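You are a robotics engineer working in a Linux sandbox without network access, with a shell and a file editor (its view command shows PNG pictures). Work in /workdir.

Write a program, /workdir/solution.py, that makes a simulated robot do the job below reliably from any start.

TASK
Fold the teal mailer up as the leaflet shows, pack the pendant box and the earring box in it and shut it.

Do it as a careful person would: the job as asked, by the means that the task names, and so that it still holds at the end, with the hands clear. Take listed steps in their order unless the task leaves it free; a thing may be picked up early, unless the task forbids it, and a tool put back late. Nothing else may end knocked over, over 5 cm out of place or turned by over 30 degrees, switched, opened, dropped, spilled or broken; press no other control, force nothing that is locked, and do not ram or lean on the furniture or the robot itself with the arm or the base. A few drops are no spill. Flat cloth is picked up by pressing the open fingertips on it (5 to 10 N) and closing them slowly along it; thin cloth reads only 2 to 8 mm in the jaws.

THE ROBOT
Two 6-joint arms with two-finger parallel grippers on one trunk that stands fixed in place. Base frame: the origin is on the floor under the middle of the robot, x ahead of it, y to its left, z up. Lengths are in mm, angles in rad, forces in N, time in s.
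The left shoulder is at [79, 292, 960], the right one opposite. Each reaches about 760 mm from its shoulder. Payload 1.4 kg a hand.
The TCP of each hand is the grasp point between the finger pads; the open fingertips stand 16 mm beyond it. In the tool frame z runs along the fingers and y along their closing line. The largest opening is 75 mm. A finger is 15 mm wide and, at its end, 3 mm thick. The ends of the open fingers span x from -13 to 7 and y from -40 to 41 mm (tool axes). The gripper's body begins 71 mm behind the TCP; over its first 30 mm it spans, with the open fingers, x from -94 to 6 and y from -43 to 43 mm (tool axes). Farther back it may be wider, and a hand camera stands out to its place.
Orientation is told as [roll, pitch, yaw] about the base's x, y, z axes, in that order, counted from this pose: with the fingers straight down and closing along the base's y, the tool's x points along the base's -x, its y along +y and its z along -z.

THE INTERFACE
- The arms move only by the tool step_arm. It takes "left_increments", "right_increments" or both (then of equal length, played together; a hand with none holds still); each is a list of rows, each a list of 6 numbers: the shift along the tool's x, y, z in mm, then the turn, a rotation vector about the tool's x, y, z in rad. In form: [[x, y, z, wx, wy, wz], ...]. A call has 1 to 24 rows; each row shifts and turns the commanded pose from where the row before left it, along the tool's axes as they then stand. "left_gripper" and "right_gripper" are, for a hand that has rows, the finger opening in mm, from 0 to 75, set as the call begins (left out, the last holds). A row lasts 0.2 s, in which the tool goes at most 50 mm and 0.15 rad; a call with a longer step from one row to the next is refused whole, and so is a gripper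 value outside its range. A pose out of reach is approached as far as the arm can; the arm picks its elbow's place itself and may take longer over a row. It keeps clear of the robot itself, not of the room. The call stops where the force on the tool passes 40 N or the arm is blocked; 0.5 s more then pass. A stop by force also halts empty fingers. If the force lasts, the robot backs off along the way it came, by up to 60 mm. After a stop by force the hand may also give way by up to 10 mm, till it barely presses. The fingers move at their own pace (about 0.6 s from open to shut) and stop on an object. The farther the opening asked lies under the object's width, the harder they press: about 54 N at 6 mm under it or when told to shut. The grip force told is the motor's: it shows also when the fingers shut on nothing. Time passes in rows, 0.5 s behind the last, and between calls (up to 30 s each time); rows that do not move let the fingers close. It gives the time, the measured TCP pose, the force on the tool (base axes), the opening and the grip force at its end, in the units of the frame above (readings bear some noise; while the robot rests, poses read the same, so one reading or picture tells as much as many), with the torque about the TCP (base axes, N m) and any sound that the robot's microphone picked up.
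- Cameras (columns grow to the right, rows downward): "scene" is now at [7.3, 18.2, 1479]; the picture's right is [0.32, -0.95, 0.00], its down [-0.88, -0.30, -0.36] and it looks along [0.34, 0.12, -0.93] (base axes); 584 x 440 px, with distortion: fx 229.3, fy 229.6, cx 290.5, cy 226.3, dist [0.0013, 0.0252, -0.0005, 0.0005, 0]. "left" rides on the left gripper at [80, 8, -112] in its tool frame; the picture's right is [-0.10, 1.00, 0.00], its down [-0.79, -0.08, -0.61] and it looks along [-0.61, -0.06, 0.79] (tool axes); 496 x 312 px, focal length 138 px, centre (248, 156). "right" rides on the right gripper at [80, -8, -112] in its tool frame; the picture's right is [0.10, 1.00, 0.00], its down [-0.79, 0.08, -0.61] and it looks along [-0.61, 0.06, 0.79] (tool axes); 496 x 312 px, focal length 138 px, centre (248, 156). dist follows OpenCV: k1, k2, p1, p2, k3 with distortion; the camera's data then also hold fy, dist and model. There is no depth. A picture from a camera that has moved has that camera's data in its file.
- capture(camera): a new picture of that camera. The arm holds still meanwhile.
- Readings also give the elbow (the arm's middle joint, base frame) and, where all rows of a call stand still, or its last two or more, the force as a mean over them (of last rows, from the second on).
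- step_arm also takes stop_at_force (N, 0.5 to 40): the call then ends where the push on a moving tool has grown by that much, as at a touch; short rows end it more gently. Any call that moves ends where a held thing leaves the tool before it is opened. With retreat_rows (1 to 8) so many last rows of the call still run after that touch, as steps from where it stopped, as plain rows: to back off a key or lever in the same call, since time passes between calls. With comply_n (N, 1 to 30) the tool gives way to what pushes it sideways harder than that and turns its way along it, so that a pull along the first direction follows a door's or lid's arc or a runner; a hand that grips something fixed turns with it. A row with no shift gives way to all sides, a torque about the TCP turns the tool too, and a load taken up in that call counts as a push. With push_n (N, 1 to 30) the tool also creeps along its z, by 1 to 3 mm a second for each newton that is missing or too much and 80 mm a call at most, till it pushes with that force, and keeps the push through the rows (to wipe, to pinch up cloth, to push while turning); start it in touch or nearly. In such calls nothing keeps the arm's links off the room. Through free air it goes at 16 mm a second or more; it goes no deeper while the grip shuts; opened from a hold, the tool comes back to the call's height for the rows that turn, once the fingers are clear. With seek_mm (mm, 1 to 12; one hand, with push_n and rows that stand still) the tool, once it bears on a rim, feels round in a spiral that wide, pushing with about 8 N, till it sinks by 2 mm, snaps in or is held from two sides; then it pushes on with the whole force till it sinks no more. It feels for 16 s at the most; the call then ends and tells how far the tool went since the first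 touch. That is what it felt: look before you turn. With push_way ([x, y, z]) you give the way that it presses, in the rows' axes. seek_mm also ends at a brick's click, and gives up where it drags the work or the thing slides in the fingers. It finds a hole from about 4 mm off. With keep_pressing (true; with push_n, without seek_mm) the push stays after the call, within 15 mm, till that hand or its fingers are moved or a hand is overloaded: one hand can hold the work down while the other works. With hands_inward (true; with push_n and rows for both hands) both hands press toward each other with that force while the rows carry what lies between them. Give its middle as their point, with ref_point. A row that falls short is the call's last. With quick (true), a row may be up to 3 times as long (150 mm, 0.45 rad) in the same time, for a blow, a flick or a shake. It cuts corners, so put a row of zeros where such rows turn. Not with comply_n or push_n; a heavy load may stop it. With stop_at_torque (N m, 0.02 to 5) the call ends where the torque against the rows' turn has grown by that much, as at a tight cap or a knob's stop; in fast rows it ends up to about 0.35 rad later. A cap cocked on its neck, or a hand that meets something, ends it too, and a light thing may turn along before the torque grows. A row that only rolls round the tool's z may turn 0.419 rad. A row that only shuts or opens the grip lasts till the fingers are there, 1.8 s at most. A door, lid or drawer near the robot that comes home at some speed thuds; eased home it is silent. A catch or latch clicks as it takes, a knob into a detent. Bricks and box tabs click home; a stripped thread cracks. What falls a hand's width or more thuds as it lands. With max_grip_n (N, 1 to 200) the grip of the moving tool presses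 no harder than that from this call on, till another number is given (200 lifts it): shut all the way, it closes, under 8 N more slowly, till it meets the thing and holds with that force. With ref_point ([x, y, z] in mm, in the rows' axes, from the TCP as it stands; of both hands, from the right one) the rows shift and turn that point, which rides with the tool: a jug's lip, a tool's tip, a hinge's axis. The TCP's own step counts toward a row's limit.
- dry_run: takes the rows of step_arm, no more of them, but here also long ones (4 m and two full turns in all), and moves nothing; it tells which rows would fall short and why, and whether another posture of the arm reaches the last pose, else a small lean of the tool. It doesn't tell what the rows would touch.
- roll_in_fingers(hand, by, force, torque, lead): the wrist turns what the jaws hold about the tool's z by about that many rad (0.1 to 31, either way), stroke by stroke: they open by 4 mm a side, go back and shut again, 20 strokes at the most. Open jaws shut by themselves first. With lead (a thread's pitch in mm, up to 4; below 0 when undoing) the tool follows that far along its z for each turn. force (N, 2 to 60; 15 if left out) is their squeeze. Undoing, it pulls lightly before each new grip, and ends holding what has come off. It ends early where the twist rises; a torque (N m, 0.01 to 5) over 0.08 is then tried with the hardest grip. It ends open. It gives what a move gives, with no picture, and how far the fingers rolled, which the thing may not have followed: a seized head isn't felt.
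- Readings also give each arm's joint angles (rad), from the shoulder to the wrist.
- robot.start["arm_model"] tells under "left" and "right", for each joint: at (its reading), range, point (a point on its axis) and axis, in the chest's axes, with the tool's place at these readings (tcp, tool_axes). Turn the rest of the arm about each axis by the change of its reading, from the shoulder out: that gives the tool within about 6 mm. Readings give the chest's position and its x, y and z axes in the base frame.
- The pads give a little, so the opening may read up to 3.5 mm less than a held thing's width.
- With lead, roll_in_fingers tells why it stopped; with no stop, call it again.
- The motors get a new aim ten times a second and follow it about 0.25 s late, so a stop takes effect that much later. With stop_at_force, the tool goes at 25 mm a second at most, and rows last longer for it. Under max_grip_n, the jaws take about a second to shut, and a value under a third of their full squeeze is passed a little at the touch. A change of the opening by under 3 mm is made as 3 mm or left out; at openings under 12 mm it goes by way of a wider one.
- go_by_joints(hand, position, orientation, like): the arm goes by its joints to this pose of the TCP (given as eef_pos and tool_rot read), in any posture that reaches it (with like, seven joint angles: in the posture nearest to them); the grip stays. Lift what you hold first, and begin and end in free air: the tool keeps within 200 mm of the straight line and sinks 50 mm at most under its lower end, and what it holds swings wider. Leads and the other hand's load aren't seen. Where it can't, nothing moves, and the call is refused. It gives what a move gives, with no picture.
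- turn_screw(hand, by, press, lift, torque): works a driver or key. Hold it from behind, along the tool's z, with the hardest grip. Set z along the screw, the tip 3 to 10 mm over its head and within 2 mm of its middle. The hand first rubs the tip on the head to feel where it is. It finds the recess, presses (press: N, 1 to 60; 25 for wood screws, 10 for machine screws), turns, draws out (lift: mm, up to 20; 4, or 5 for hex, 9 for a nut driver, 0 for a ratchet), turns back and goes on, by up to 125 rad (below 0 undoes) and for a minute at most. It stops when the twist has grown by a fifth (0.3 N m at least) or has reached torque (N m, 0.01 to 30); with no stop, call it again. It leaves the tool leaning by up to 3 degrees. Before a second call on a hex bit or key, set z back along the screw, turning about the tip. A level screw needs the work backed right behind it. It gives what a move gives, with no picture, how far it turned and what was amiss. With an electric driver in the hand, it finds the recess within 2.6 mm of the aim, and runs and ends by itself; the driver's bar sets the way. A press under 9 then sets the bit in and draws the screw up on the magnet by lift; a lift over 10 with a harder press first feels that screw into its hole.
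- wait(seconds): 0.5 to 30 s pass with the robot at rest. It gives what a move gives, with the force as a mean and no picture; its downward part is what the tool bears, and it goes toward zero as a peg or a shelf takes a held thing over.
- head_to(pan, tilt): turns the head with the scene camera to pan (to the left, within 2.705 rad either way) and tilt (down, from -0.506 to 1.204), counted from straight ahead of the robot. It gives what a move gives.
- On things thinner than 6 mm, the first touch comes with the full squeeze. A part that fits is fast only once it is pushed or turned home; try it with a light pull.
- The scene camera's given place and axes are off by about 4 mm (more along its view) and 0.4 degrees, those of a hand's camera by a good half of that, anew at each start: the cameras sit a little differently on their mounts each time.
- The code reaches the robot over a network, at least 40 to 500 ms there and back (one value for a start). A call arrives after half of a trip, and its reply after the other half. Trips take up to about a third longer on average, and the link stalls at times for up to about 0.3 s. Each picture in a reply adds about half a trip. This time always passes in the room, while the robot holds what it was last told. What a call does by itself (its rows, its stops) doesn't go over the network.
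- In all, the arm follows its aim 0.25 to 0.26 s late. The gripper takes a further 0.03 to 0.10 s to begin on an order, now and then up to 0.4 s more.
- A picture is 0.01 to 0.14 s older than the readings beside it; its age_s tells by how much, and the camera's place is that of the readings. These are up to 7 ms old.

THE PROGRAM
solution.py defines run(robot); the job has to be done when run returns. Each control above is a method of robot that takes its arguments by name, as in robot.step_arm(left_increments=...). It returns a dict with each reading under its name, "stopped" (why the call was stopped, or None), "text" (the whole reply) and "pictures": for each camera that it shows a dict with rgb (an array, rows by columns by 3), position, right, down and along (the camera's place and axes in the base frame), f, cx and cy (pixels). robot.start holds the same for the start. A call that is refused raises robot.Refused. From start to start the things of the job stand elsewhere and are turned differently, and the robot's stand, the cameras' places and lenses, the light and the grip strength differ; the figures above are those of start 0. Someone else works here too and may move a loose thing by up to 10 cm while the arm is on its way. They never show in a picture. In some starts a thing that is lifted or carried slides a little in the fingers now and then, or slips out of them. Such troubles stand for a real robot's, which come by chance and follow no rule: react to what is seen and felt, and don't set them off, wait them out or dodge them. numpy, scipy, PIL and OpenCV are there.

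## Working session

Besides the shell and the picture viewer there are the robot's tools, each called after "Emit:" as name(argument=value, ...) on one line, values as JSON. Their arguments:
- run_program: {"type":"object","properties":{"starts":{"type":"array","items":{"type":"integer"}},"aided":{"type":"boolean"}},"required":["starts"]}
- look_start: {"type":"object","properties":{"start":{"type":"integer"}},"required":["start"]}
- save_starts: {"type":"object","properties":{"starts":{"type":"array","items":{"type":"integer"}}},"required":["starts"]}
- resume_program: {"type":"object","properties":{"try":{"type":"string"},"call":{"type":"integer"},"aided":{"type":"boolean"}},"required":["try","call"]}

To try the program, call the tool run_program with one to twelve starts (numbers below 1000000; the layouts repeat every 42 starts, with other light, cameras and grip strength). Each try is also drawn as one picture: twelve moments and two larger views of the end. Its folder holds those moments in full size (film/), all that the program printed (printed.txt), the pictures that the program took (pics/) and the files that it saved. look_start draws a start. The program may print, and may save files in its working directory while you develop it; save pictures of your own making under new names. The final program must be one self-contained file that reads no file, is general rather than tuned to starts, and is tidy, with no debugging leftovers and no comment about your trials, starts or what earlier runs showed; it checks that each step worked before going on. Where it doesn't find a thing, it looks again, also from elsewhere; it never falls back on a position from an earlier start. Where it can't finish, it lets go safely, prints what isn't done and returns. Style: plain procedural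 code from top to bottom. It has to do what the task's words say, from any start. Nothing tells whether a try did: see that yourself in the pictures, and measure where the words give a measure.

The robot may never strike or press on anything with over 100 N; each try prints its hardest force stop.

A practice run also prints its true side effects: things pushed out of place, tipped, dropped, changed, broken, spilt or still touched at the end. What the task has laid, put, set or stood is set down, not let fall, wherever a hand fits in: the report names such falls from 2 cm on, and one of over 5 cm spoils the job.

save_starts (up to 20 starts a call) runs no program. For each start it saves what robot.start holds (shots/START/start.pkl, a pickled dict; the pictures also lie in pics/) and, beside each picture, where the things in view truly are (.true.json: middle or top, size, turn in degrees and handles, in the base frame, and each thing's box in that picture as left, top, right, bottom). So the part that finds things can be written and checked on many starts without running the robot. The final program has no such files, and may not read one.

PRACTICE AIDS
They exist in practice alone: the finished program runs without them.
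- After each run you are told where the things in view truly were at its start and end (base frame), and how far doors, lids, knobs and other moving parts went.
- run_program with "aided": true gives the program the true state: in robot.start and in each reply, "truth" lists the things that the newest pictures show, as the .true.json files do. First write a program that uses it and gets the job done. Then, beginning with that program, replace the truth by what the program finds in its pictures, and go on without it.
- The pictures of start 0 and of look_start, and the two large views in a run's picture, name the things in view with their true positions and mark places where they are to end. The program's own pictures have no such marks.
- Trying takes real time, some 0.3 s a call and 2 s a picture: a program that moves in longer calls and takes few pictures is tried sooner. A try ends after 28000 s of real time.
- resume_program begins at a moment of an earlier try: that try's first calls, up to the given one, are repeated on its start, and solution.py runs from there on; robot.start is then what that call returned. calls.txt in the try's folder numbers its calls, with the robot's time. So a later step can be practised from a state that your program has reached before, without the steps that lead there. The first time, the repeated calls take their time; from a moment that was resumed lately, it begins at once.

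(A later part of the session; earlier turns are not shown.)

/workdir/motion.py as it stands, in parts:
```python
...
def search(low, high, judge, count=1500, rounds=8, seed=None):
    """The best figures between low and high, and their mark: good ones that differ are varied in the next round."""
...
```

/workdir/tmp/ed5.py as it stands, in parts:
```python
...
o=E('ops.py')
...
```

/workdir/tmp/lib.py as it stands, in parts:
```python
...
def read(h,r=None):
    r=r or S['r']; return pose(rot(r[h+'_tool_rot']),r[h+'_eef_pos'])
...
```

```bash
cd /workdir && sed -n '/find the boxes/,$p' runs/086_start181/out.txt | cut -c1-190 | head -50; cat pack.py
```

```text
 974.7 == 589 find the boxes
 984.9    spot pendant box 0.6 [ 720.6 -127.9  763.8] ([712.0, -126.0, 762.0], 7.0, 0)
 992.9    spot earring box 0.5 [712.5 -36.7 763. ] ([706.0, -36.0, 761.0], 7.0, 0)
 992.9 == 599 pack the boxes
 992.9 grip pendant box 10.5 right [  1.7   0.1 -47.9   2.6  -0.5]
 999.1    spot pendant box 0.4 [ 798.5 -122.9  747.7] ([712.0, -126.0, 762.0], 7.0, 0)
While trying to pack the boxes: the pendant box has been moved.
1008.8 == 611 pack the boxes
1008.8 grip earring box 4.4 right [  0.7  13.4 -50.    0.7  -0.8]
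1016.2    spot earring box 0.5 [714.5 -42.8 762.4] ([706.0, -36.0, 761.0], 7.0, 0)
1024.0 pick earring box [  0.7  13.4 -50.    0.7  -0.8] [5.2 0.8 7. ] [2.3, 0.0, 1.7] 46.2 29.8
1025.8 put earring box 4.7 (39 2 22|y88 l38>-104)
1044.1    down [1.9 1.6 2.8] [-1.0, -0.9, 1.5] 46.2
1047.7    spot earring box 0.5 [440.1  15.7 751.6] ([439.0, 23.0, 752.0], -2.0, 0)
1047.7 == 634 pack the boxes
1047.7 grip pendant box -767.3 right [  4.   -0.  -30.1  -0.   -0.2]
1047.7 drag pendant box -294.2
1064.2    spot pendant box 0.5 [ 724.5 -123.   751.3] ([712.0, -126.0, 762.0], 7.0, 0)
While trying to pack the boxes: the pendant box has been moved.
1077.6 == 648 pack the boxes
1077.6 grip pendant box 0.7 right [  0.3  -1.7 -46.6  10.   -0.7]
1082.7    spot pendant box 0.4 [ 821.8 -119.3  747.6] ([712.0, -126.0, 762.0], 7.0, 0)
While trying to pack the boxes: the pendant box has been moved.
1097.7 == 662 pack the boxes
1097.7 grip pendant box -766.9 right [  2.2   0.6 -30.3   0.1   0.2]
1097.7 drag pendant box -760.4
While trying to pack the boxes: no room for the right hand at its goal.
1118.8 == 673 pack the boxes
1118.8 grip pendant box -767.0 right [  3.3   0.  -30.    0.    0.1]
1118.8 drag pendant box -760.8
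While trying to pack the boxes: no room for the right hand at its goal.
1133.9 == 683 pack the boxes
1133.9 grip pendant box -766.5 right [  0.7   0.1 -30.8   0.    0. ]
1133.9 drag pendant box -760.4
While trying to pack the boxes: no room for the right hand at its goal.
1151.4 == 693 pack the boxes
1151.4 grip pendant box -766.7 right [  0.1   1.  -30.2   0.1   0. ]
1151.4 drag pendant box -760.5
While trying to pack the boxes: no room for the right hand at its goal.
1167.0 == 703 pack the boxes
1167.0 grip pendant box -766.7 right [  3.4  -0.1 -30.   -0.1  -0.1]
1167.0 drag pendant box -760.5
While trying to pack the boxes: no room for the right hand at its goal.
1181.6 == 713 pack the boxes
1181.6 grip pendant box -767.0 right [  1.5  -0.3 -29.9   0.    0. ]
1181.6 drag pendant box -760.8
While trying to pack the boxes: no room for the right hand at its goal.
1202.7 == 724 pack the boxes
1202.7 grip pendant box -767.3 right [  3.   -0.  -28.8   0.1   0. ]
1202.7 drag pendant box -761.1
from ops import *


# ---------------------------------------------------------------- packing the boxes

CORNERS = np.array([(x, y, z) for x in (-1, 1) for y in (-1, 1) for z in (-1, 1)])


def in_tray(name):
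    x, y, _ = (inv(mailer()) @ S['things'][name][0])[:3, 3]
    return abs(x) < 70 and abs(y) < 42 and name not in S['carried']


def seek(name, near, reach):
    """Look for a box from above, if need be from several sides."""
    tried = []
    for hand in ('right', 'right', 'left', 'right'):
        tried.append(overlook(hand, np.r_[near, TABLE + 20], 150 + 20 * len(tried), tried))
        views = pictures((hand, 'scene'))
        find_board(views, S['things']['board'][0][:2, 3], 120)
        if spotted(views, name, near, reach + 60 * len(tried)):
            return
    raise Trouble('the %s is not to be seen' % name)


def spotted(views, name, near, reach):
    mark = find_item(views, name, near, reach, 0.22)
    debug('   spot', name, mark, S['things'][name][0][:3, 3], item_truth(name))
    return mark > 0.22


def check_place(name, hand):
    """With a hand about to touch a box: see where it is, and make sure that it is still there."""
    before = S['things'][name][0]
    if not spotted(pictures((hand, 'scene')), name, before[:2, 3], 130):
        seek(name, before[:2, 3], 130)
        raise Trouble('the %s was hidden' % name)
    frame, half = S['things'][name]
    turns = frame @ turn(2, np.arange(0, 360, 90 if half[0] == half[1] else 180))
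    frame = turns[np.argmax(turns[:, :3, 0] @ before[:3, 0])]
    S['things'][name] = frame, half
    if np.linalg.norm(apply(frame, half) - apply(before, half)) > 22:
        raise Trouble('the %s has been moved' % name)
    return frame


def grips(name, figures):
    """Poses of the fingertips in a box's frame, as they come down and once they have shut."""
    half = ITEMS[name]
    quarter, skew, pitch, roll, along = figures.T
    quarter = 90 * np.floor(quarter) if half[0] == half[1] else 180 * np.floor(quarter / 2)
    height = 4 + 6 * np.abs(np.sin(np.radians(pitch))) + half[1] * np.abs(np.sin(np.radians(roll)))
    middle = turn(2, quarter) @ shift(along * (half[0] - 10), 0, height - half[2])
    return middle @ turn(2, skew) @ turn(0, roll) @ turn(1, pitch) @ DOWN, middle @ turn(1, pitch) @ DOWN


def reaching(T):
    return np.stack([shift(0, 0, 24) @ T @ shift(0, 0, -30), T], -3)


def plan_grip(hand, name):
    def judge(figures):
        cost = np.abs(figures[:, 1:] - [0, -30, 0, 0]) @ [0.15, 0.08, 0.7, 1.5]
        return rate(hand, reaching(S['things'][name][0] @ grips(name, figures)[0]), 75, None, cost)

    figures, mark = search([0, -22, -50, -10, -1], [3.99, 22, 50, 10, 1], judge, 1000, 6)
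    return mark, hand, figures


def plan_put(hand, name, held, tray):
    """Where to set a box down that is held so: in one half of the tray, or else on the table.
    Gives the mark and the box's pose in the mailer's frame."""
    half = ITEMS[name]
    others = [thing for key, thing in S['things'].items() if key != name]

    def frames(figures):
        x, y, quarter, yaw, pitch, roll = figures.T
        F = shift(x, y) @ turn(0, roll) @ turn(1, pitch) @ turn(2, 90 * np.floor(quarter) + yaw)
        return shift(0, 0, 2 * CARD * tray - apply(F, CORNERS * half)[..., 2].min(1)) @ F

    def judge(figures):
        F = frames(figures)
        corners, T = apply(F, CORNERS * half), mailer() @ F @ held
        placed = apply(mailer(), corners)
        free = np.min([box_distance(placed, *thing) for thing in others], (0, 2))
        if tray:
            inner = (corners[..., 0] * np.sign(figures[:, :1])).min(1)
            cost = 2 * np.maximum(np.abs(corners[..., :2]) - [70, 41], 0).max(1).sum(1) + 0.3 * np.maximum(10 - inner, 0) + 2 * np.maximum(-5 - inner, 0)
            cost += 2 * np.maximum(9 - free, 0) + 0.05 * np.abs(figures[:, 3]) + 0.15 * np.abs(figures[:, 1] - 2)
        else:
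            free = np.min([free, inland(placed).min(1), card_distance(panels(shape()), placed.mean(1)).min(0) - 70], 0)
            cost = np.maximum(35 - free, 0) + 0.05 * np.abs(np.linalg.norm(T[:, :2, 3] - [60, 300 * SIDE[hand]], axis=1) - 530)
            cost += 0.015 * np.linalg.norm(T[:, :3, 3] - where(hand)[:3, 3], axis=1)
        return rate(hand, shift(0, 0, [95 * tray, 40, 0]) @ T[:, None], 2 * half[1] + 4, None, cost + 0.25 * np.abs(figures[:, 4:]).sum(1))

    high = np.array([50, 20, 3.99, 20, 13, 13] if tray else [400, 300, 3.99, 45, 10, 10])
    figures, mark = search(-high * [1, 1, 0, 1, 1, 1], high, judge, 1500 if tray else 4000, 7)
    return mark, frames(figures[None])[0]


def pick(name, hand, figures):
    """Take a box by two opposite sides and lift it."""
    half = ITEMS[name]
    touch, held = (T[0] for T in grips(name, figures[None]))
    approach(hand, reaching(S['things'][name][0] @ touch), 75)
    T = check_place(name, hand) @ touch
    settle(hand, shift(0, 0, 12) @ T @ shift(0, 0, -16))
    move(hand, T, speed=8)
    move(hand, T, grip=0, max_grip_n=30, rest=6)
    debug('pick', name, figures, (where(hand) - T)[:3, 3], S['reply'][hand + '_force'], S['reply'][hand + '_width'], S['reply'][hand + '_grasp_force'])
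    spots = [(x, y, 0) for x in np.linspace(-1, 1, 4) * (half[0] - 8) for y in np.linspace(-1, 1, 3) * (half[1] - 8)]
    S['load'][hand] = np.c_[apply(inv(held), spots), np.full(len(spots), 11)]
    S['carried'][name], S['opening'][hand] = (hand, held), S['reply'][hand + '_width']
    del S['things'][name]
    if abs(S['opening'][hand] - 2 * half[1] - 1) < 7:
        move(hand, [shift(0, 0, 15) @ T, shift(0, 0, 30) @ T @ shift(0, 0, -25)], speed=10)


def put(name):
    """Set the carried box down in the tray, or where that cannot be done with this grip, on the table."""
    def check():
        if abs(S['reply'][hand + '_width'] - 2 * ITEMS[name][1] - 1) > 7:
            raise Trouble('the %s is not between the fingers' % name)

    hand, held = S['carried'][name]
    check()
    load = S['load'].pop(hand)
    mark, place = plan_put(hand, name, held, True)
    if mark < -6:
        mark, place = max((mark, place), plan_put(hand, name, held, False), key=lambda plan: plan[0])
    S['load'][hand] = load
    debug('put', name, mark, described(mailer() @ place @ held))
    height = 80 if abs(place[0, 3]) < 70 and abs(place[1, 3]) < 42 else 30
    approach(hand, shift(0, 0, [height, 0]) @ mailer() @ place @ held, None)
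    check()
    look_again(hand)
    T = mailer() @ place @ held
    settle(hand, shift(0, 0, height) @ T)
    move(hand, [shift(0, 0, 8) @ T, T], speed=9)
    move(hand, T, [0, 0, -1.5], speed=5)
    debug('   down', (where(hand) - T)[:3, 3], S['reply'][hand + '_force'], S['reply'][hand + '_width'])
    release(name)
    move(hand, shift(0, 0, [20, height + 15]) @ T, speed=12)
    if not spotted(pictures((hand, 'scene')), name, T[:2, 3], 70):
        seek(name, T[:2, 3], 70)


def release(name):
    hand, held = S['carried'].pop(name)
    del S['load'][hand]
    frame = where(hand) @ inv(held)
    S['things'][name] = pose(turn(2, np.degrees(np.arctan2(frame[1, 0], frame[0, 0]))), [*frame[:2, 3], TABLE + 2 * CARD + ITEMS[name][2]]), ITEMS[name]
    move(hand, S['goal'][hand][0], grip=min(S['opening'][hand] + 8, 75), max_grip_n=200, rest=2)


def plan_drag(name, quarter):
    """How the shut right hand hooks one side of a box and draws it to where it can be gripped.
    Gives the mark for that and the later grip, the path in the box's frame and where the box should end."""
    frame, half = S['things'].pop(name)
    balls, gaps, side = hand_balls(0)[:36], np.arange(3, 34, 3), turn(2, quarter)
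    out, wide, _ = np.abs(half @ side[:3, :3])

    def hooks(figures):
        yaw, toward, lean, along, stroke = figures.T
        R = inv(frame) @ stance(yaw, toward, lean)
        tried = pose(R[:, None], (side @ shift(out + gaps, along[:, None], half[2] - 9))[..., :3, 3])
        clear = (box_distance(apply(tried, balls[:, :3]), np.eye(4), half) - balls[:, 3]).min(-1) > 0
        touch = tried[np.arange(len(figures)), clear.argmax(1)]
        steps = shift([6, 6, 0, 0] - stroke[:, None] * [0, 0, 0.5, 1], 0, [26, 0, 0, 0])
        share = stroke / (1 + (along / 25) ** 2)  # a box that is drawn off its middle turns rather than follows
        after = frame @ side @ shift(-share) @ turn(2, np.degrees(share * along / 25 ** 2)) @ inv(side)
        return side @ steps @ inv(side) @ touch[:, None], after, ~clear.any(1)

    def judge(figures):
        paths, after, jammed = hooks(figures)
        way = after[:, :2, 3] - [60, -300]
        awry = np.degrees(np.arccos(np.abs(unit(way)[:, None] @ after[:, :2, :1 + (half[0] == half[1])]).max((1, 2)).clip(0, 1)))
        cost = 0.15 * np.maximum(np.linalg.norm(way, axis=1) + 1.3 * np.maximum(awry - 12, 0) - 640, 0) + 99 * jammed + 0.03 * figures[:, 4]
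        for key, thing in S['things'].items():
            if key == 'board' and frame[2, 3] > thing[0][2, 3] + half[2]:
                cost += 0.3 * np.maximum(np.abs(apply(inv(thing[0]), after[:, :3, 3])[:, :2]) - BOARD[:2] + 15, 0).sum(1)
            else:
                cost += 0.3 * np.maximum(5 - box_distance(apply(after, CORNERS * half), *thing).min(1), 0)
        return rate('right', frame @ paths, 0, None, cost + 0.2 * np.maximum(figures[:, 2] - 58, 0))

    figures, _ = search([-270, -270, 0, 8 - wide, 20], [90, 90, 72, wide - 8, 60], judge, 2500, 10)
    (path,), (after,), _ = hooks(figures[None])
    mark = rate('right', (frame @ path)[None], 0)[0]
    S['things'][name] = after, half
    mark = min(mark + 6, plan_grip('right', name)[0])
    S['things'][name] = frame, half
    return mark, name, path, after


def drag(name, path, after, hand='right'):
    approach(hand, shift(0, 0, [15, 0]) @ S['things'][name][0] @ path[:2], 0)
    above, *path = check_place(name, hand) @ path
    settle(hand, above)
    move(hand, path, speed=7)
    debug('drag', name, described(where(hand)), described(path[-1]), S['reply'][hand + '_force'])
    move(hand, shift(*(0.15 * (path[0] - path[-1])[:3, 3] + [0, 0, 30])) @ path[-1], speed=10)
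    S['things'][name] = after, ITEMS[name]
    seek(name, after[:2, 3], 20)


def pack_step():
    """Bring one more box a step nearer to the tray."""
    for name in S['carried']:
        return put(name)
    left = [name for name in ITEMS if not in_tray(name)]
    (mark, hand, figures), name = max(((plan_grip(hand, name), name) for name in left for hand in HANDS), key=lambda plan: plan[0][0])
    debug('grip', name, mark, hand, figures)
    if mark < 0:
        drawn, *way = max((plan_drag(name, quarter) for name in left for quarter in (0, 90, 180, 270)), key=lambda plan: plan[0])
        debug('drag', way[0], drawn)
        if drawn > mark + 4:
            return drag(*way)
    if mark < -35:
        raise Trouble('no hand can grip the ' + name)
    pick(name, hand, figures)
    put(name)
```

```bash
cd /workdir && grep -n "" runs/086_start172/out.txt | sed -n '/fold the right front ear/,$p' | cut -c1-200 | grep -v "plan .* work" | head -64; cat things.py
```

```text
146: 806.7 == 401 fold the right front ear
148: 823.4   look 108/124 at 431,47,741,-89 t0  
149: 823.4 push right (111 -82 16|y39 l44>-122) (114 -30 25|y94 l50>-81) (62 -35 24|y140 l53>-11)
150: 835.6    got (114 -83 15|y38 l44>-123)(119 -34 23|y93 l49>-81)(64 -33 26|y139 l53>-12) [-0.2, -1.0, 1.5]
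151:         peek rfe 146
152: 842.6   look 191/218 rfe 83  
153: 842.6 == 416 roll the left wall
155: 872.8   look 34/133 fw 78 bw 92 rfe 79 at 449,80,741,-84 t0 off [-20.4 -14.9  -3.5] WRONG rfe 87(79)
156: 885.1 pin right (39 -7 1|y-174 l28>-9) [1.5, -1.3, 19.3] dz 1.3 roll -7.1
157: 892.4   look 79/138 fw 64 bw 61 rfe 15 rbe 70 at 447,107,741,-81 t0 off [-11.    0.7   0.1] WRONG bw 93(61) rfe 87(15) rbe 83(70)
158:While trying to roll the left wall: the mailer has been moved.
159: 898.9   look 152/244 fw 76 bw 73 l 24 rfe 34 at 431,93,741,-88 t0  WRONG bw 88(73) l 1(24) liw 19(14) rfe 86(34) rbe 82(70)
160: 915.5   look 159/241 l 22 rbe 67 at 434,87,741,-87 t0  WRONG bw 87(74) l 2(22) tf 8(1) llw -14(-6) rfe 87(34) rbe 82(67)
161: 915.5 == 448 roll the left wall
162: 925.8   look 184/237   WRONG l 3(22) tf 9(1) liw 19(14) llw -14(-6) rfe 87(34) rbe 82(67)
165: 946.6   look 163/203   WRONG bw 86(74) l 3(22) tf 9(1) rfe 87(34) rbe 82(67)
166: 957.9 pin right (38 -17 3|y85 l25>-100) [2.2, -2.7, 19.5] dz 1.2 roll -2.0
167: 965.6   look 102/127   WRONG bw 85(74) l 3(22) rfe 87(34) rbe 82(67)
168: 965.6 push left (-175 -3 5|y114 l63>-151) (-148 -3 43|y73 l59>-164) (-95 -3 51|y88 l51>-164)
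169: 977.0    got (-175 -4 4|y114 l63>-150)(-146 0 46|y74 l60>-164)(-94 -5 51|y87 l51>-164) [-0.3, 2.4, 0.9]
170:         peek lfe 90 lbe 90 low 90 liw 16
171: 983.4   look 170/239 lfe 83 lbe 87 low 47  WRONG bw 85(74) l 3(22) lbe 92(87) llw -11(-6) rfe 87(34) rbe 82(67)
172: 983.4 == 478 roll the left wall
174: 997.3   look 86/129   WRONG lbe 92(87) llw -11(-6) rfe 86(34) rbe 82(67)
175:1008.7 pin right (128 -4 0|y19 l22>26) [-2.8, -2.2, 25.8] dz -2.9 roll -2.4
176:1016.4   look 87/147 bw 76 at 434,89,742,-87 t0 off [-11.1  -2.3   0.4] WRONG bw 85(76) l 7(22) lbe 91(87) llw -10(-6) rfe 86(34) rbe 81(67) rlw -4(0)
177:1016.4 push left (-55 66 74|y91 l22>156) (-55 64 74|y77 l31>162) (-55 61 75|y66 l59>162)
178:1027.9    got (-54 71 73|y90 l22>158)(-55 68 75|y78 l31>163)(-57 70 70|y65 l57>163) [-5.7, -0.8, 0.5]
179:         peek bw 86
180:1035.3   look 94/181   WRONG bw 93(86) l 7(22) tf 7(1) llw -9(-5) rfe 85(34) rbe 81(67)
182:1050.2   look 64/103   WRONG bw 93(86) l 8(22) tf 8(1) rfe 85(34) rbe 81(67)
183:1050.2 push left (2 -68 47|y-12 l31>-98) (2 -64 48|y-10 l36>-108) (2 -57 50|y-4 l38>-135)
184:1060.6    got (1 -65 47|y-12 l32>-98)(-3 -62 49|y-10 l36>-106)(-3 -54 50|y-4 l38>-133) [0.7, -1.7, -1.3]
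185:         peek fw 91 lfe 87 low 46
186:1067.0   look 155/215   WRONG bw 91(86) l 11(22) rbe 81(67)
189:1080.8   look 80/110   WRONG bw 91(86) l 11(22) rbe 81(67) rlw -4(0)
190:1092.5 pin right (136 -16 -0|y18 l17>24) [-2.9, -0.1, 24.0] dz -2.7 roll -1.7
191:1103.5   look 104/149   WRONG rbe 81(67) rlw -5(0)
192:1103.5 bite left [ 0.4 37.3 -2.7 -2.1 38.9] [60.  60.  60.  58.  54.  53.  48.  37.  26.  10.5]
193:         peek lfe 149 lbe 148 low 102 lwt 9 liw 4 row 4 at 435,89,749,-87 t5
194:         peek fw 61 bw 61 lfe 128 lbe 127 low 105 lwt 29 liw 76 row -0 at 447,89,741,-91 t0
195:1127.7 squeezed 46.6 18.1 (-64 31 43|y92 l46>-97) [-10.7, -1.7, 25.1]
196:         peek lfe 124 lwt 18 liw 88 at 450,89,741,-92 t0
197:1131.0 squeezed 44.8 35.7 (-64 31 44|y92 l46>-97) [-9.1, 1.9, 23.9]
198:         peek bw 59 lfe 122 lbe 121 lwt 9 liw 98
199:1136.0 seating 7 15 43.3 14.9 (-60 26 42|y88 l35>-83) [-2.5, 2.0, 22.6]
200:         peek lwt 18 liw 90
201:1139.5 seating -3 8 44.0 10.3 (-65 28 44|y91 l36>-95) [2.6, -0.9, 17.7]
202:         peek lfe 118 low 102
203:1143.4 seating 10 22 40.3 17.8 (-62 26 43|y87 l36>-78) [-1.6, 2.7, 23.6]
204:         peek lfe 116 lwt 13 liw 100
205:1147.4 seating -4 7 40.0 7.8 (-68 28 42|y92 l36>-94) [4.7, -1.6, 13.8]
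206:         peek fw 59 lfe 109 low 100 lwt 14 liw 104
207:1151.1 stopped: stopped in row 9 (left hand): the held thing left the tool; the commanded pose is now the measured one [] [-0.5, 4.4, 4.2] [-0.7, -1.7, 5.1]
208:1155.1 seating 13 30 16.6 30.4 (-87 11 35|y85 l36>-65) [1.9, 11.7, 12.8]
209:         peek fw 67 lfe 90 low 90 lwt 57 liw 122 at 441,87,741,-88 t0
210:1159.7 seating -4 6 15.2 3.8 (-85 -19 12|y89 l26>-90) [3.4, 1.6, 0.1]
211:         peek lwt 54 at 439,87,741,-87 t0
212:1163.9 stopped: stopped in row 14 (left hand): the force on the tool passed its limit at 41 N (the readings are from after the stop); the commanded pose is now the measured one [] [-3.3, 4.1, 18.2
213:While trying to roll the left wall: a hand met something.
214:1168.6   look 217/287 bw 67 lfe 88 lbe 88 low 88 lwt 41 liw 103 rfe 35 at 433,89,741,-86 t0 off [-12.1   0.5   0.5] WRONG bw 72(67) liw 62(103)
215:1181.8   look 240/273 fw 76 lfe 86 lbe 86 low 60 liw 72 at 435,91,741,-87 t0  WRONG lbe 90(86) liw 62(72)
216:1181.8 == 583 roll the left wall
218:1191.7   look 101/115 bw 72  WRONG liw 62(72)
from vision import *


# ---------------------------------------------------------------- seeing the other things

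ITEMS = {'pendant box': np.array([37.5, 26, 10]), 'earring box': np.array([24, 24, 9])}
BOARD = np.array([60, 100, 6])
LEAFLET = np.array([210, 164, 60])
SQUARE = np.vstack([np.c_[np.linspace(-0.85, 0.85, 6), -np.ones(6)] @ turn(2, -90 * k)[:2, :2] for k in range(4)])


def likeness(view, kind):
    """How much each pixel looks like this kind of thing, judged against the colour of the table's wood."""
    def bell(value, width):
        return np.exp(-(value / width) ** 2)

    tone = np.log(view['colour'] + 6) @ np.float32([[1, -0.5, 1 / 3], [0, 1, 1 / 3], [-1, -0.5, 1 / 3]])
    wood = tone[(np.abs(tone - [0.65, 0, 5]) < [0.35, 0.1, 1]).all(2) & (view['open'] > 0.9)]
    warm, green, light = np.moveaxis(tone - (np.median(wood, 0) if len(wood) > 300 else np.float32([0.5, 0.04, 4.85])), 2, 0)
    if kind == 'table':
        return np.maximum(bell(warm, 0.2) * (light > -1), view['teal'])
    if kind == 'board':
        return bell(warm + 0.5, 0.22) * bell(green - 0.03, 0.15) * bell(light + 0.45, 0.5)
    if kind == 'leaflet':
        return np.maximum(bell(warm + 0.39, 0.2) * np.clip(light + 0.7, 0, 1), 0.4 * view['teal'])
    if kind == 'earring box':
        return np.clip(-green / 0.4, 0, 1) * np.minimum(np.exp(light + 0.5), 1)
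    return bell(warm + 0.3, 0.2) * np.clip(light + 0.75, 0, 1.1)


def find_face(views, kind, half, frames, low, high, count=3000, rim=SQUARE):
    """The figures, between low and high, of the frame in which a rectangle stands out best in its colour, and by how much."""
    steps = np.array([0.03, 0.1, 0.25, 0.55])[:, None, None] * min(*half[:2], 150) * np.trunc(rim)
    points = np.concatenate([rim * half[:2] - steps, rim * half[:2] + steps]).reshape(-1, 2)
    points = np.c_[points, 0 * points[:, 0]]
    sights = [(view, camera_of(view), np.dstack([likeness(view, kind), view['open']]).astype(np.float32)) for view in views]

    def judge(figures):
        F = frames(figures)
        marks, total = 0, 0
        for view, camera, image in sights:
            inside, outside = np.split(sample(image, project(view, camera, apply(F, points))), 2, axis=1)
            seen = inside[..., 1] * outside[..., 1]
            weight = (300 / np.linalg.norm(middle - camera[:3, 3])) ** (2 if kind in ITEMS else 0)
            marks, total = marks + weight * ((inside - outside)[..., 0] * seen).mean(1), total + weight
        return marks / total

    middle = frames(np.mean([low, high], 0)[None])[0, :3, 3]
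    figures = search(low, high, judge, count, 6)[0]
    near = np.r_[half[0], half[0], np.full(len(low) - 2, 360)]
    return search(np.maximum(low, figures - near), np.minimum(high, figures + near), judge, 600, 9, figures)


def lying_at(figures, height):
    return shift(figures[..., 0], figures[..., 1], TABLE + height) @ turn(2, figures[..., 2])


def find_room(views):
    """Find the table's front edge, the wall at its right end, the leaflet, and the board with the two boxes."""
    def tables(figures):
        return shift(*S['x'][:2], TABLE) @ turn(2, figures[..., 2]) @ shift(figures[..., 0] - 600, 400 - figures[..., 1])

    def sheets(figures):
        return corner @ shift(figures[..., 0], figures[..., 1]) @ turn(2, figures[..., 2]) @ turn(0, 54) @ shift(0, LEAFLET[1])

    place, table = find_face(views, 'table', [600, 400], tables, [420, 50, -125], [900, 340, -15], rim=SQUARE[:12])
    corner = tables(place) @ shift(600, -400)
    S['edge'] = np.r_[corner[:2, 1], corner[:2, 1] @ corner[:2, 3]]
    S['things']['wall'] = corner @ shift(292), np.array([300, 2000, 2000])
    place, leaflet = find_face(views, 'leaflet', LEAFLET, sheets, [-1100, 250, -40], [-200, 700, 40])
    S['things']['leaflet'] = sheets(place) @ shift(0, 0, 2 - LEAFLET[2]), LEAFLET
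    marks = [table / 0.17, leaflet / 0.08, find_board(views, np.array([550, -100]), 450) / 0.12]
    marks += [find_item(views, name, S['things']['board'][0][:2, 3], 200, 0.08) / 0.08 for name in ITEMS]
    debug('room', corner[:2, 3], S['edge'], place, np.array(marks), *[(n, S['things'][n][0][:3, 3]) for n in S['things'] if n != 'wall'])
    return min(marks) > 1


def find_board(views, near, reach):
    place, mark = find_face(views, 'board', BOARD, lambda f: lying_at(f, 2 * BOARD[2]), [*(near - reach), -100], [*(near + reach), 100], 20 * reach)
    if mark > 0.12 or 'board' not in S['things']:
        S['things']['board'] = lying_at(place, BOARD[2]), BOARD
    return mark


def support(places):
    """How high above the table a thing rests at these places."""
    points = np.c_[places[:, :2], np.full(len(places), TABLE + 1)]
    return np.maximum(2 * BOARD[2] * (box_distance(points, *S['things']['board']) < 1), 2 * CARD * (card_distance(panels(shape()), points)[0] < 1))


def find_item(views, name, near, reach, least):
    """Look for a box within reach of a place, and note where it lies if it stands out by at least so much."""
    half = ITEMS[name]

    def tops(figures):
        return lying_at(figures, support(figures) + 2 * half[2] + figures[:, 3])

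    place, mark = find_face(views, name, half, tops, [*(near - reach), -100, -3], [*(near + reach), 100, 2], int(500 + reach ** 2 / 8))
    if mark > least:
        S['things'][name] = tops(place[None])[0] @ shift(0, 0, -half[2]), half
    return mark
```

```bash
cd /workdir && python3 - <<'E'
import glob,re
for f in sorted(glob.glob('runs/08[3456]_start*/out.txt')):
    L=open(f).read().split('\n'); o=[]
    for i,l in enumerate(L):
        if re.search(r' bite (left|right) \[',l):
            seg=[]
            for m in L[i+1:]:
                if ' == ' in m: break
                seg.append(m)
            n=sum(' seating' in m for m in seg); c=any('click' in m for m in seg)
            pitch=float(l.split('[')[1].split()[1])
            w=[m.split('WRONG')[1].strip() for m in seg if 'WRONG' in m][-1:]
            o.append('%s p%d s%d %s'%(l.split()[2][0],pitch,n,'C' if c else 'NO '+str(w)[:50]))
    print(f[5:-8],' | '.join(o))
E
```

```text
083_start14 l p28 s5 NO ['lwt 50(33) liw 54(72) llw 41(46)'] | l p32 s5 NO ['liw 55(72)'] | l p-4 s5 NO ['l -7(-2) liw 63(72)'] | l p16 s5 NO ['liw 58(72)'] | l p14 s0 NO ['liw 60(72)'] | l p14 s5 NO ['liw 54(72)'] | l p-1 s0 NO ['tf 7(-0) liw 47(72)']
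083_start17 l p19 s5 NO ['lwt 54(44) liw 55(63)'] | l p9 s5 NO ['lwt 52(44) liw 58(66)'] | l p16 s0 NO ['lbe 78(86) liw 37(67)'] | l p13 s5 NO ['low 55(59) lwt 54(29) liw 52(74) rwt 6(1)'] | l p13 s5 NO ['lwt 51(32) liw 54(72) row -4(-0) rwt 5(1)'] | l p10 s5 NO ['lwt 54(32) liw 51(73) row -4(0) rwt 5(1)'] | l p10 s0 NO ['lbe 84(89) lwt 51(31) liw 54(73)'] | l p10 s5 NO ['lwt 49(37) liw 62(73) rwt 6(1)'] | l p13 s0 NO ['lbe 84(89) liw 63(73)']
083_start23 
083_start32 l p20 s1 C | r p19 s2 C
083_start42 
083_start43 l p10 s5 NO ['lbe 92(87) lwt 53(36) liw 56(71)'] | l p13 s0 NO ['lwt 51(15) liw 38(71)'] | l p10 s5 NO ['liw 55(73)'] | l p11 s5 NO ['liw 55(73)'] | l p9 s5 NO ['l -14(-10) liw 55(74)'] | l p8 s5 NO ['l -17(-13) liw 55(74)'] | l p7 s5 NO ['bw 82(77) l -19(-14) liw 55(74)'] | l p7 s0 NO ['liw 57(74)']
083_start47 l p13 s3 C | r p22 s1 C
083_start53 l p22 s5 NO ['lwt 81(76)'] | r p28 s3 C
083_start69 l p13 s5 NO ['lwt 55(34) liw 58(72)'] | l p10 s0 NO ['lbe 84(90) liw 46(71)'] | l p10 s5 NO ['bw 83(78) l -18(-12) lwt 55(34) liw 58(73) llw - | l p9 s0 NO ['lwt 50(28) liw 54(73)'] | l p7 s5 NO ['lwt 54(32) liw 66(73) llw 25(14)'] | l p3 s5 NO ['lwt 52(32) liw 65(74)'] | l p1 s0 NO ['lwt 49(23) liw 48(74)']
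083_start71 l p21 s2 C | r p21 s2 C
083_start8 l p20 s2 C | r p21 s1 C
083_start81 l p20 s5 NO ['lwt 54(41) liw 52(63) riw 17(12)'] | l p12 s5 NO ['l -6(-2) lwt 55(41) liw 58(70) riw 16(12)'] | l p13 s0 NO ['lwt 51(19) liw 39(70)'] | l p12 s5 NO ['liw 47(72) llw -5(1) riw 16(12)'] | l p10 s5 NO ['l -11(-6) liw 48(73) llw -4(2) riw 16(12)'] | l p9 s5 NO ['bw 84(79) l -12(-7) low 71(51) liw 41(73) llw -3 | l p11 s5 NO ['lwt 56(32) liw 44(65)']
084_start101 l p32 s2 C | l p23 s9 NO [] | r p19 s2 C
084_start107 l p20 s3 C | r p21 s2 C
084_start109 l p32 s9 NO ['lwt 81(72)'] | r p12 s3 C
084_start111 l p19 s9 NO ['lwt 55(42) liw 54(66)'] | l p10 s9 NO ['liw 57(66)'] | l p12 s0 NO ['lwt 55(40) liw 54(66)'] | l p10 s0 NO ['liw 43(66) rbe 88(83)'] | l p17 s9 NO ['liw 55(73)'] | l p10 s9 NO ['liw 56(72)'] | l p11 s9 NO ['liw 57(72)'] | l p11 s9 NO ['liw 57(72) rwt -3(1)'] | l p10 s9 NO ['liw 58(72) rwt -4(1) riw 15(11)']
084_start116 l p26 s3 C | r p22 s1 C
084_start121 l p31 s3 C | r p24 s9 NO ['rwt 57(34) riw 42(74)'] | r p20 s9 NO ['rwt 57(35) riw 50(75)'] | r p11 s9 NO ['rwt 57(36) riw 49(74)'] | r p12 s9 NO ['rwt 47(37)'] | r p19 s9 NO ['rwt 54(37) riw 59(73)']
084_start123 l p26 s3 C | r p20 s1 C
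084_start85 l p19 s9 NO ['lwt 52(35) liw 58(73)'] | l p12 s9 NO ['l -7(-1) liw 55(71)'] | l p10 s9 NO ['l -6(-2) liw 54(71)'] | l p15 s9 NO ['l -6(-2) liw 55(71)'] | l p13 s9 NO ['l -7(-2) liw 57(71)'] | l p14 s9 NO ['low 80(52) lwt 53(36) liw 52(71) llw -2(4)'] | l p10 s9 NO ['l -6(-2) liw 55(71)'] | l p14 s9 NO ['l -6(-2) liw 55(71)'] | l p13 s9 NO ['l -6(-1) liw 56(71)']
084_start86 l p22 s2 C | r p18 s2 C
084_start92 l p22 s2 C
084_start95 l p26 s3 C | r p21 s1 C
084_start98 
085_start126 l p24 s3 C | r p22 s2 C
085_start127 l p12 s9 NO ['lwt 57(35) liw 52(72)'] | l p9 s9 NO ['liw 55(73)'] | l p8 s9 NO ['liw 54(74)'] | l p9 s9 NO ['fw 87(91) liw 93(74)'] | l p14 s9 NO ['liw 60(74)'] | l p9 s9 NO ['liw 61(74)']
085_start128 l p26 s3 NO ['low 87(51) lwt 4(35) liw 21(74)'] | l p28 s0 NO ['lwt 7(72) liw 82(9)'] | l p24 s0 NO ['lwt 7(72) liw 83(9)'] | l p25 s3 C | r p23 s2 C
085_start131 l p25 s3 C | r p20 s1 C
085_start134 l p22 s3 C | r p22 s1 C
085_start140 l p25 s2 C | r p23 s1 C
085_start151 l p13 s3 C | r p9 s2 C
085_start153 l p22 s3 C | r p18 s2 C
085_start156 
085_start158 
085_start163 l p29 s9 NO ['lwt 81(76) liw 99(103)'] | r p23 s1 C
085_start166 l p25 s1 C | r p21 s2 C
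086_start169 l p29 s3 C | r p25 s2 C
086_start172 l p37 s6 NO ['lbe 90(86) liw 62(72)'] | l p41 s9 NO ['l 23(30) lwt 47(33) liw 47(80)'] | l p45 s2 NO ['fw 71(76) l 23(30) liw 62(71)'] | l p45 s2 NO ['lfe 83(88) liw 61(74) rfe 42(36)']
086_start177 l p27 s3 C | r p24 s2 C
086_start181 l p30 s2 C | r p25 s1 C
086_start187 l p24 s9 NO [] | r p24 s2 C
086_start192 l p27 s9 NO ['lwt 81(72) liw 99(107) riw 17(12)'] | r p21 s2 C
086_start193 l p20 s2 C | r p19 s1 C
086_start195 l p22 s2 C | r p22 s2 C
086_start198 l p31 s2 C | r p24 s9 NO ['rfe 85(89) rbe 85(89)']
086_start200 l p28 s1 C | r p23 s1 C
086_start201 l p29 s2 C | r p27 s1 C
086_start206 l p25 s2 C | r p24 s2 C
```

```bash
cd /workdir && for r in 086_start187 086_start198 085_start163 083_start53 084_start101 084_start109; do echo "=== $r"; grep -n "SOUND\| bite \(left\|right\)" runs/$r/out.txt | cut -c1-70 | tr '\n' ';'; echo; done; grep -n "" runs/086_start187/out.txt | sed -n '/ bite left/,/== /p' | cut -c1-130 | head -32;  grep -n "" runs/086_start198/out.txt | sed -n '/ bite right/,/== /p' | cut -c1-130 | head -30; grep -n "clicked" *.py | grep -v solution
```

```text
=== 086_start187
176: 964.9 bite left [ 0.9 24.4 -0.3 18.6 37.9] [60.  60.  60.  58.  5;214:1118.7 bite right [ 0.8 24.8 -0.3  0.3 37.9] [60.  60.  60.  58.  ;221:1141.8 SOUND heard: click;
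=== 086_start198
194:1181.7 bite left [  0.8  31.3  16.4 -20.   45.3] [60.  60.  60.  5;201:1208.4 SOUND heard: click;220:1305.4 bite right [ 0.6 24.6  1.2 -0.2 38.1] [60.  60.  60.  58.  ;
=== 085_start163
223:1149.3 bite left [  0.5  29.8   0.3 -20.   50. ] [60.  60.  60.  5;260:1290.5 bite right [ 0.8 23.1 -0.   0.3 38.3] [60.  60.  60.  58.  ;265:1307.8 SOUND heard: click;
=== 083_start53
172: 984.5 bite left [ 0.5 22.   0.9 -0.2 38. ];191:1056.8 SOUND heard: click;245:1273.6 bite right [ 0.5 28.4 -1.2  2.4 38.2];256:1301.2 SOUND heard: click;
=== 084_start101
178:1103.6 bite left [ 0.3 32.6 17.3 20.  25. ] [60.  60.  60.  60.  5;185:1129.2 SOUND heard: click;203:1202.8 bite left [ 0.3 23.5 -0.5 -0.2 38.3] [60.  60.  60.  60.  5;238:1349.6 bite right [ 0.6 19.4 -0.9  0.2 38.9] [60.  60.  60.  60.  ;246:1377.1 SOUND heard: click;
=== 084_start109
255:1548.4 bite left [  0.7  32.3  16.8 -19.7  43.3] [60.  60.  60.  6;296:1712.4 bite right [  0.5  12.  -15.3  -0.1  38.3] [60.  60.  60.  ;305:1740.5 SOUND heard: click;
176: 964.9 bite left [ 0.9 24.4 -0.3 18.6 37.9] [60.  60.  60.  58.  54.  53.  48.  37.  26.  10.5]
177:         peek low 90 lwt 22 liw 34
178:         peek lwt 96 liw 65
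179: 986.4 squeezed 8.7 20.4 (-92 -1 14|y90 l25>-89) [-2.5, 2.3, 3.7]
180:         peek lwt 70 liw 110
181: 989.8 seating 7 15 12.2 17.5 (-95 -5 11|y90 l25>-73) [-1.2, 5.7, 14.5]
182:         peek lwt 80
183: 992.8 stopped: stopped in row 6 (left hand): the held thing left the tool; the commanded pose is now the measured one [] [-1.
184: 995.7 seating -3 8 9.1 25.6 (-98 -17 5|y90 l21>-95) [4.9, -6.7, -0.2]
185:         peek bw 88 at 423,51,742,-64 t0
186: 999.7 seating 10 22 14.8 25.4 (-97 -18 6|y90 l23>-63) [-4.4, 8.5, 13.2]
187:         peek l -5 lwt 82 liw 98
188:1003.3 seating -4 7 9.3 28.9 (-98 -16 4|y90 l21>-97) [6.2, -7.4, 4.2]
189:         peek l -2
190:1007.9 seating 13 30 18.1 30.5 (-98 -18 6|y89 l24>-56) [-3.2, 11.2, 16.8]
191:         peek l -6
192:1011.9 seating -4 6 10.1 7.8 (-97 -16 4|y90 l21>-98) [5.6, -6.7, 2.0]
193:         peek l -2
194:1016.7 seating 15 38 19.9 37.1 (-98 -18 7|y89 l25>-53) [-7.8, 12.7, 20.3]
195:         peek l -6
196:1021.0 seating 0 6 9.1 8.7 (-97 -17 4|y90 l21>-89) [2.9, -3.3, 2.8]
197:         peek l -2
198:1024.6 seating 9 12 14.6 13.4 (-97 -18 5|y90 l22>-65) [-1.7, 6.4, 11.6]
199:         peek l -4
200:1029.9   look 201/231 l -1 at 426,52,742,-65 t0  
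201:1029.9 == 582 roll the right wall
220:1305.4 bite right [ 0.6 24.6  1.2 -0.2 38.1] [60.  60.  60.  58.  54.  53.  48.  37.  26.  10.5]
221:         peek rfe 90 rbe 90 row 90 rwt 18 riw 34
222:         peek rwt 98 riw 62
223:1324.2 squeezed 8.8 20.8 (89 3 16|y90 l25>-88) [-3.1, -1.1, 0.2]
224:         peek rwt 70 riw 110
225:1327.5 seating 7 15 11.6 18.0 (89 -1 14|y90 l24>-104) [3.1, -5.4, 14.3]
226:         peek l -4 rwt 80 riw 101 at 364,74,741,-81 t0
227:1330.4 seating -3 8 9.8 6.3 (95 -17 5|y89 l21>-83) [0.9, 4.7, -0.4]
228:         peek l -1 rwt 82 riw 98 at 358,68,742,-83 t0
229:1333.8 seating 10 22 13.7 24.8 (89 -13 4|y91 l21>-111) [2.5, -11.1, 13.9]
230:         peek l -5 at 361,73,741,-81 t0
231:1337.1 seating -4 7 9.1 32.4 (94 -13 4|y90 l22>-81) [1.7, 6.1, 5.3]
232:         peek l -2 at 362,70,742,-82 t1
233:1340.9 seating 13 30 15.9 33.7 (88 -10 5|y92 l23>-116) [4.1, -14.2, 14.3]
234:         peek l -4 at 363,75,742,-80 t0
235:1344.6 seating -4 6 9.0 31.8 (94 -11 4|y90 l22>-81) [0.4, 6.3, 5.9]
236:         peek l -1 at 363,71,743,-81 t1
237:1348.6 seating 15 38 18.6 33.4 (89 -10 5|y92 l24>-121) [1.2, -13.5, 18.8]
238:         peek l -5 rwt 84 riw 96 at 363,75,741,-80 t0
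239:1352.2 seating 0 6 8.8 19.5 (90 -10 4|y90 l22>-89) [1.4, 3.3, 4.5]
240:         peek l -1
241:1355.1 seating 9 12 13.3 14.0 (89 -10 5|y91 l22>-108) [3.7, -5.4, 11.1]
242:1360.5   look 177/195 rwt 83 at 365,73,743,-81 t1 off [-3.8  0.5  0.3] WRONG rfe 85(89) rbe 85(89)
243:1360.5 == 740 find the boxes
motion.py:17:    S['clicked'] = S.get('clicked') or 'heard: click' in reply['text']
ops.py:771:    S['clicked'], S['x'][:22] = False, shape(dict(zip(names, UNLATCHED)))
ops.py:786:        if S['clicked']:
ops.py:792:    if not S['clicked']:
```

```bash
cd /workdir && cat vision.py | sed -n 150,340p; sed -n 1,242p motion.py | grep -n "def " 
```

```text
        frames = panels(tried)
        rows = []
        for view in views:
            cameras = camera_of(view, tried)
            place, pixel, out, weight, inner = (a[0] for a in rim_in_view(view, cameras[0], frames[:1], everything))
            seen = weight > 0
            F = frames[:, RIM_PANEL[seen]]
            points = (F[..., :3, :3] @ place[seen, :, None])[..., 0] + F[..., :3, 3]
            pixels = project(view, cameras, points)
            J = ((pixels[1:] - pixels[0]) * out[seen]).sum(-1).T / 0.02
            spread = np.sqrt(((J @ doubt) * J).sum(1) + 1.5)
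            reach = int(np.clip(2.5 * spread.max(initial=0), 4, 26))
            steps = np.arange(-reach, reach + 0.1, 0.5)
            marks = edge_marks(view, pixel[seen], out[seen], inner[seen], reach)
            best = (marks * np.exp(-0.2 * (steps / spread[:, None]) ** 2)).argmax(1)
            near = np.maximum(marks - 0.75 * marks[np.arange(len(best)), best, None], 0) * (np.abs(steps - steps[best, None]) < 1.6)
            found = np.clip((marks[np.arange(len(best)), best] - 0.15) / 0.25, 0, 1)
            noise = 0.5 + 0.6 * view['f'] / np.linalg.norm(points[0] - cameras[0, :3, 3], axis=1)
            rows.append(np.c_[J, near @ steps / (near.sum(1) + 1e-9), weight[seen], found, noise, RIM_PANEL[seen]])
        rows = np.vstack(rows)
        J, (miss, weight, found, noise, owner) = rows[:, :SIZE], rows[:, SIZE:].T
        left = miss * 0
        for _ in range(5):
            agree = found / (1 + (left / (1.2 * noise * trust ** -0.25)) ** 2) ** 2
            weighted = J.T * (trust * weight * agree / (2.5 * noise) ** 2)
            doubt = np.linalg.inv(tight + weighted @ J)
            step = doubt @ (weighted @ miss - tight @ (x - start))
            left = miss - J @ step
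        x = x + step
    owner = owner.astype(int)
    return x, doubt, np.bincount(owner, weight, len(NAMES)), np.bincount(owner, weight * found * (np.abs(left) < 1.6 * noise), len(NAMES))


# The estimate's doubt at the start, what is added to it from look to look, and the outline of an open finger.
ARM_DOUBT = [1, 1.5, 1.5, 4, 2, 3, 12, 10, 6, 1.6, 1.6, 3, 0.25, 0.25, 0.25, *[0] * 6]
DOUBT = np.array([15, 15, 4, *[0.3] * 19, *ARM_DOUBT, *ARM_DOUBT, 3, 3, 5, 0.4, 0.4, 0.4])
ARM_WANDER = [*[0.03] * 6, *[0.1] * 3, *[0] * 6, 0.15, 0.25, 0.3, 0.45, 0.35, 0.35]
WANDER = np.array([2.5, 2.5, 1.0, *[1.5] * 16, 0.1, 0.2, 0.2, *ARM_WANDER, *ARM_WANDER, *[0] * 6])
PLAY = [ARM[hand] + k for hand in HANDS for k in range(15, 21)]
FINGER_LINES = np.array([[(-36.5, 38.1, -26), (-9.8, 37.5, 9.7)], [(6, 40.5, 11.1), (6, 44.8, -12.9)], [(6, 44.8, -12.9), (6, 58.9, -46.3)]])


def pictures(names=('left', 'right', 'scene')):
    return [prepare(name, S['robot'].capture(camera=name)['pictures'][name]) for name in names]


def seat_camera(view):
    """Take a hand camera's true seat from the outline of the open fingers."""
    part = ARM[view['name']] + np.arange(9, 15)
    lines = np.vstack([FINGER_LINES, FINGER_LINES[:, ::-1] * [1, -1, 1]])
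    points = np.concatenate(np.linspace(lines[:, 0], lines[:, 1], 8)[1:-1])
    ahead = points + np.tile(unit(lines[:, 1] - lines[:, 0]), (6, 1))

    def seen(seat, points):
        return project(view, view['seat'] @ twist(np.r_[seat[:3], np.radians(seat[3:])]), points)

    seat = np.zeros(6)
    for reach in (6, 4, 3):
        pixel = seen(seat, points)
        out = unit((seen(seat, ahead) - pixel)[:, ::-1] * [1, -1])
        steps = np.arange(-reach - 1, reach + 1.1, 0.25)
        light = sample(view['colour'], pixel[:, None] + steps[:, None] * out[:, None]).mean(-1)
        rise, steps = light[:, 8:] - light[:, :-8], steps[4:-4]
        near = np.maximum(rise - 0.6 * rise.max(1, keepdims=True), 0) * (np.abs(steps - steps[rise.argmax(1), None]) < 1.6)
        edge = pixel + (near @ steps / (near.sum(1) + 1e-9))[:, None] * out
        weight = np.clip((rise.max(1) - 15) / 25, 0, 1)
        found = least_squares(lambda s: np.r_[((seen(s, points) - edge) * out).sum(1) * weight / 0.6, s / DOUBT[part]], seat, loss='soft_l1')
        seat = found.x
    return part, seat, np.linalg.inv(found.jac.T @ found.jac)


def family(name):
    """A panel and all that hang on it."""
    return [name] + [n for child in NAMES if BLANK[child][0] == name for n in family(child)]


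def settled(name, x):
    """The angle of a crease that is known for good: those of a latched side with its ears, and the flaps of the shut lid."""
    if name.split()[0] in S['latched'] and 'wing' not in name:
        return 81 if 'top' in name else 99 if 'inner' in name else 90
    return 90 if BLANK[name][0] == 'lid' and x[SLOT['lid']] > 82 else None


def varied(x, names, figures):
    shapes = np.tile(x[:22], (len(figures), 1))
    shapes[:, [SLOT[name] for name in names]] = figures
    return shapes


def locate(views, x, reach):
    """The mailer's place, within reach (mm, mm, degrees) of x, at which its panels cover the most teal."""
    def judge(figures):
        F = panels(x)[FACE_PANEL[::3]]
        points = apply(mailer(figures) @ inv(mailer(x)), (F[:, :3, :3] @ FACE_PLACE[::3, :, None])[..., 0] + F[:, :3, 3])
        return sum(sample(cover, project(view, camera_of(view, x), points)).mean(1) for view, cover in zip(views, covers))

    covers = [cv2.GaussianBlur((view['teal'] - 0.6) * view['open'] * (2 if view['name'] == 'scene' else 1), (0, 0), 2) for view in views]
    return np.r_[search(x[:3] - reach, x[:3] + reach, judge, int(500 + np.prod(reach) / 1000), 9)[0], x[3:]]


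def merit(views, result):
    """How well a fit accounts for the edges and for the teal in these views."""
    x, _, seen, matched = result
    total = (matched - 0.4 * seen).sum()
    for view in views:
        camera, pixels = camera_of(view, x), view['grid'].reshape(-1, 2)
        far = first_hit(panels(x)[None], camera[:3, 3], rays(view, camera, pixels)[None])[1][0]
        scale = view['f'] / far[np.isfinite(far)]
        total += 0.15 * (sample(view['cover'], pixels[np.isfinite(far)]) * np.minimum(1.2 * scale, 1) / scale ** 2).sum()
    return total


def card_marks(view):
    """For each pixel: how much it speaks for card there, or against it. Teal that may be a picture in the leaflet counts for nothing."""
    marks = (view['teal'] - 0.55) * view['open']
    if 'leaflet' in S['things']:
        (frame, half), camera = S['things']['leaflet'], camera_of(view)
        eye, way = apply(inv(frame), camera[:3, 3]) - [0, 0, half[2]], rays(view, camera, view['grid']) @ frame[:3, :3]
        printed = (np.abs(eye - way * eye[2] / (way[..., 2:] + 1e-9))[..., :2] < half[:2]).all(2) & (way[..., 2] < 0)
        marks = np.minimum(marks, 1 - cv2.resize(printed.astype(np.float32), marks.shape[::-1]))
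    return marks


def limits(name):
    return (-70, 160) if 'ear' in name or 'wing' in name else (-45, 125) if name in ('lid', 'tuck flap') else (-4, 125)


def scan(views, x, names, steady=0.02):
    """The angles of these creases at which the card best matches the pictures, and how much that gains."""
    moving = [INDEX[n] for n in set(sum(map(family, names), []))]
    chosen, faces = np.flatnonzero(np.isin(RIM_PANEL, moving)), np.isin(FACE_PANEL, moving)
    thinned = len(chosen) // 70 + 1
    before = x[[SLOT[name] for name in names]]
    grid = np.meshgrid(*[np.arange(*limits(name), 4 + 3 * (len(names) - 1)) for name in names])
    figures = np.vstack([before, np.reshape(grid, (len(names), -1)).T])
    frames = panels(varied(x, names, figures))
    marks = -steady * np.abs(figures - before).sum(1) - np.maximum(TABLE - 4 - card_points(frames)[..., 2].min(1), 0)
    F = frames[:, FACE_PANEL[faces]]
    points = (F[..., :3, :3] @ FACE_PLACE[faces, :, None])[..., 0] + F[..., :3, 3]
    rest = frames[:1].copy()
    rest[:, moving, :3, 3] = 1e6
    for view in views:
        camera = camera_of(view, x)
        _, pixel, out, weight, inner = rim_in_view(view, camera, frames, chosen[::thinned])
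        marks += thinned * (weight * (np.minimum(edge_marks(view, pixel, out, inner, 1.5).max(-1), 0.55) - 0.25)).sum(1)
        way, teal = points - camera[:3, 3], sample(view['cover'], project(view, camera, points))
        before_card = np.isfinite(first_hit(rest, camera[:3, 3], unit(way).reshape(1, -1, 3))[1]).reshape(teal.shape)
        size = np.abs((unit(way) * F[..., :3, 2]).sum(-1)) * np.minimum(1.2 * view['f'] / np.linalg.norm(way, axis=-1), 1)
        marks += (size * np.minimum(teal, ~before_card)).sum(1)
    return np.r_[varied(x, names, figures[marks.argmax(), None])[0], x[22:]], marks.max() - marks[0]


def estimate(views, loose=(), otherwise=None):
    """Bring the estimate up to date. The loose creases have been worked on and may stand anywhere;
    otherwise tells where creases would stand if the last step has failed."""
    def widened(names, by):
        return P + np.diag(np.isin(np.arange(SIZE), [SLOT[name] for name in names]) * by ** 2)

    def better(start, P, by=0):
        result = fit(views, np.r_[start[:22], x[22:]], P)
        return result if merit(views, result) > merit(views, best) + by else best

    for view in views:
        view['cover'] = card_marks(view)
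    x, P = S['x'].copy(), S['P'].copy()
    x[PLAY] = P[PLAY] = P[:, PLAY] = 0
    P += np.diag(WANDER ** 2)
    P = widened([*loose, *(otherwise or ())], 8)
    best = fit(views, x, P)
    for reach in ([50, 50, 20], [130, 130, 50]):
        if best[3].sum() < (0.6 if reach[0] < 100 else 0.45) * best[2].sum() + 5:
            P = widened(['x', 'y', 'yaw', 'tilt'], 5)
            best = better(x, P)
            best = better(locate(views, x, np.array(reach)), P)
    if otherwise:
        failed = np.r_[varied(best[0], list(otherwise), [list(otherwise.values())])[0], x[22:]]
        best = better(scan(views, failed, [name for name in otherwise if 'top' not in name])[0], P)
    for name in NAMES[1:]:
        if 'top' not in name and not settled(name, best[0]):
            names = [name, name.replace('outer', 'inner')][:1 + ('outer' in name and name in loose)]
            found, gain = scan(views, best[0], names)
            jump = np.abs(found - best[0]).max()
            if jump > 6 and gain > (0.5 if name in loose else 2 + 0.1 * jump):
                wide = widened(names, 8)
                result = better(found, wide, 0 if name in loose else 3 + 0.25 * jump)
                best, P = result, P if result is best else wide
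    S['x'], S['P'], S['seen'], S['matched'] = best
    S['x'][3:19] = [settled(name, S['x']) or angle(name) for name in NAMES[1:]]
15:def note(reply):
22:def where(hand):
26:def sag(hand, q, load):
32:def bearing(T, point, force):
37:def drive(paths, speed=40, rest=0, grip=None, **options):
46:    def at(path, t):
88:def recall(hand):
99:def between(A, B, count):
104:def aim_along(hand, poses, forces=None):
121:def move(hand, poses, forces=None, **options):
125:def settle(hand, goal, within=1.5, tries=2, **options):
134:def route(hand, goal, opening):
139:    def free(q):
142:    def line(a, b):
145:    def reach(a, b):
156:    def branch(tree, node):
192:def travel(hand, goal, grip=None):
201:def stance(yaw, toward=0.0, lean=0.0):
206:def stances(count, lean=60):
210:def rate(hand, paths, opening, shapes=None, cost=0.0, beside=None, touching=NAMES, smooth=True):
227:def search(low, high, judge, count=1500, rounds=8, seed=None):
```

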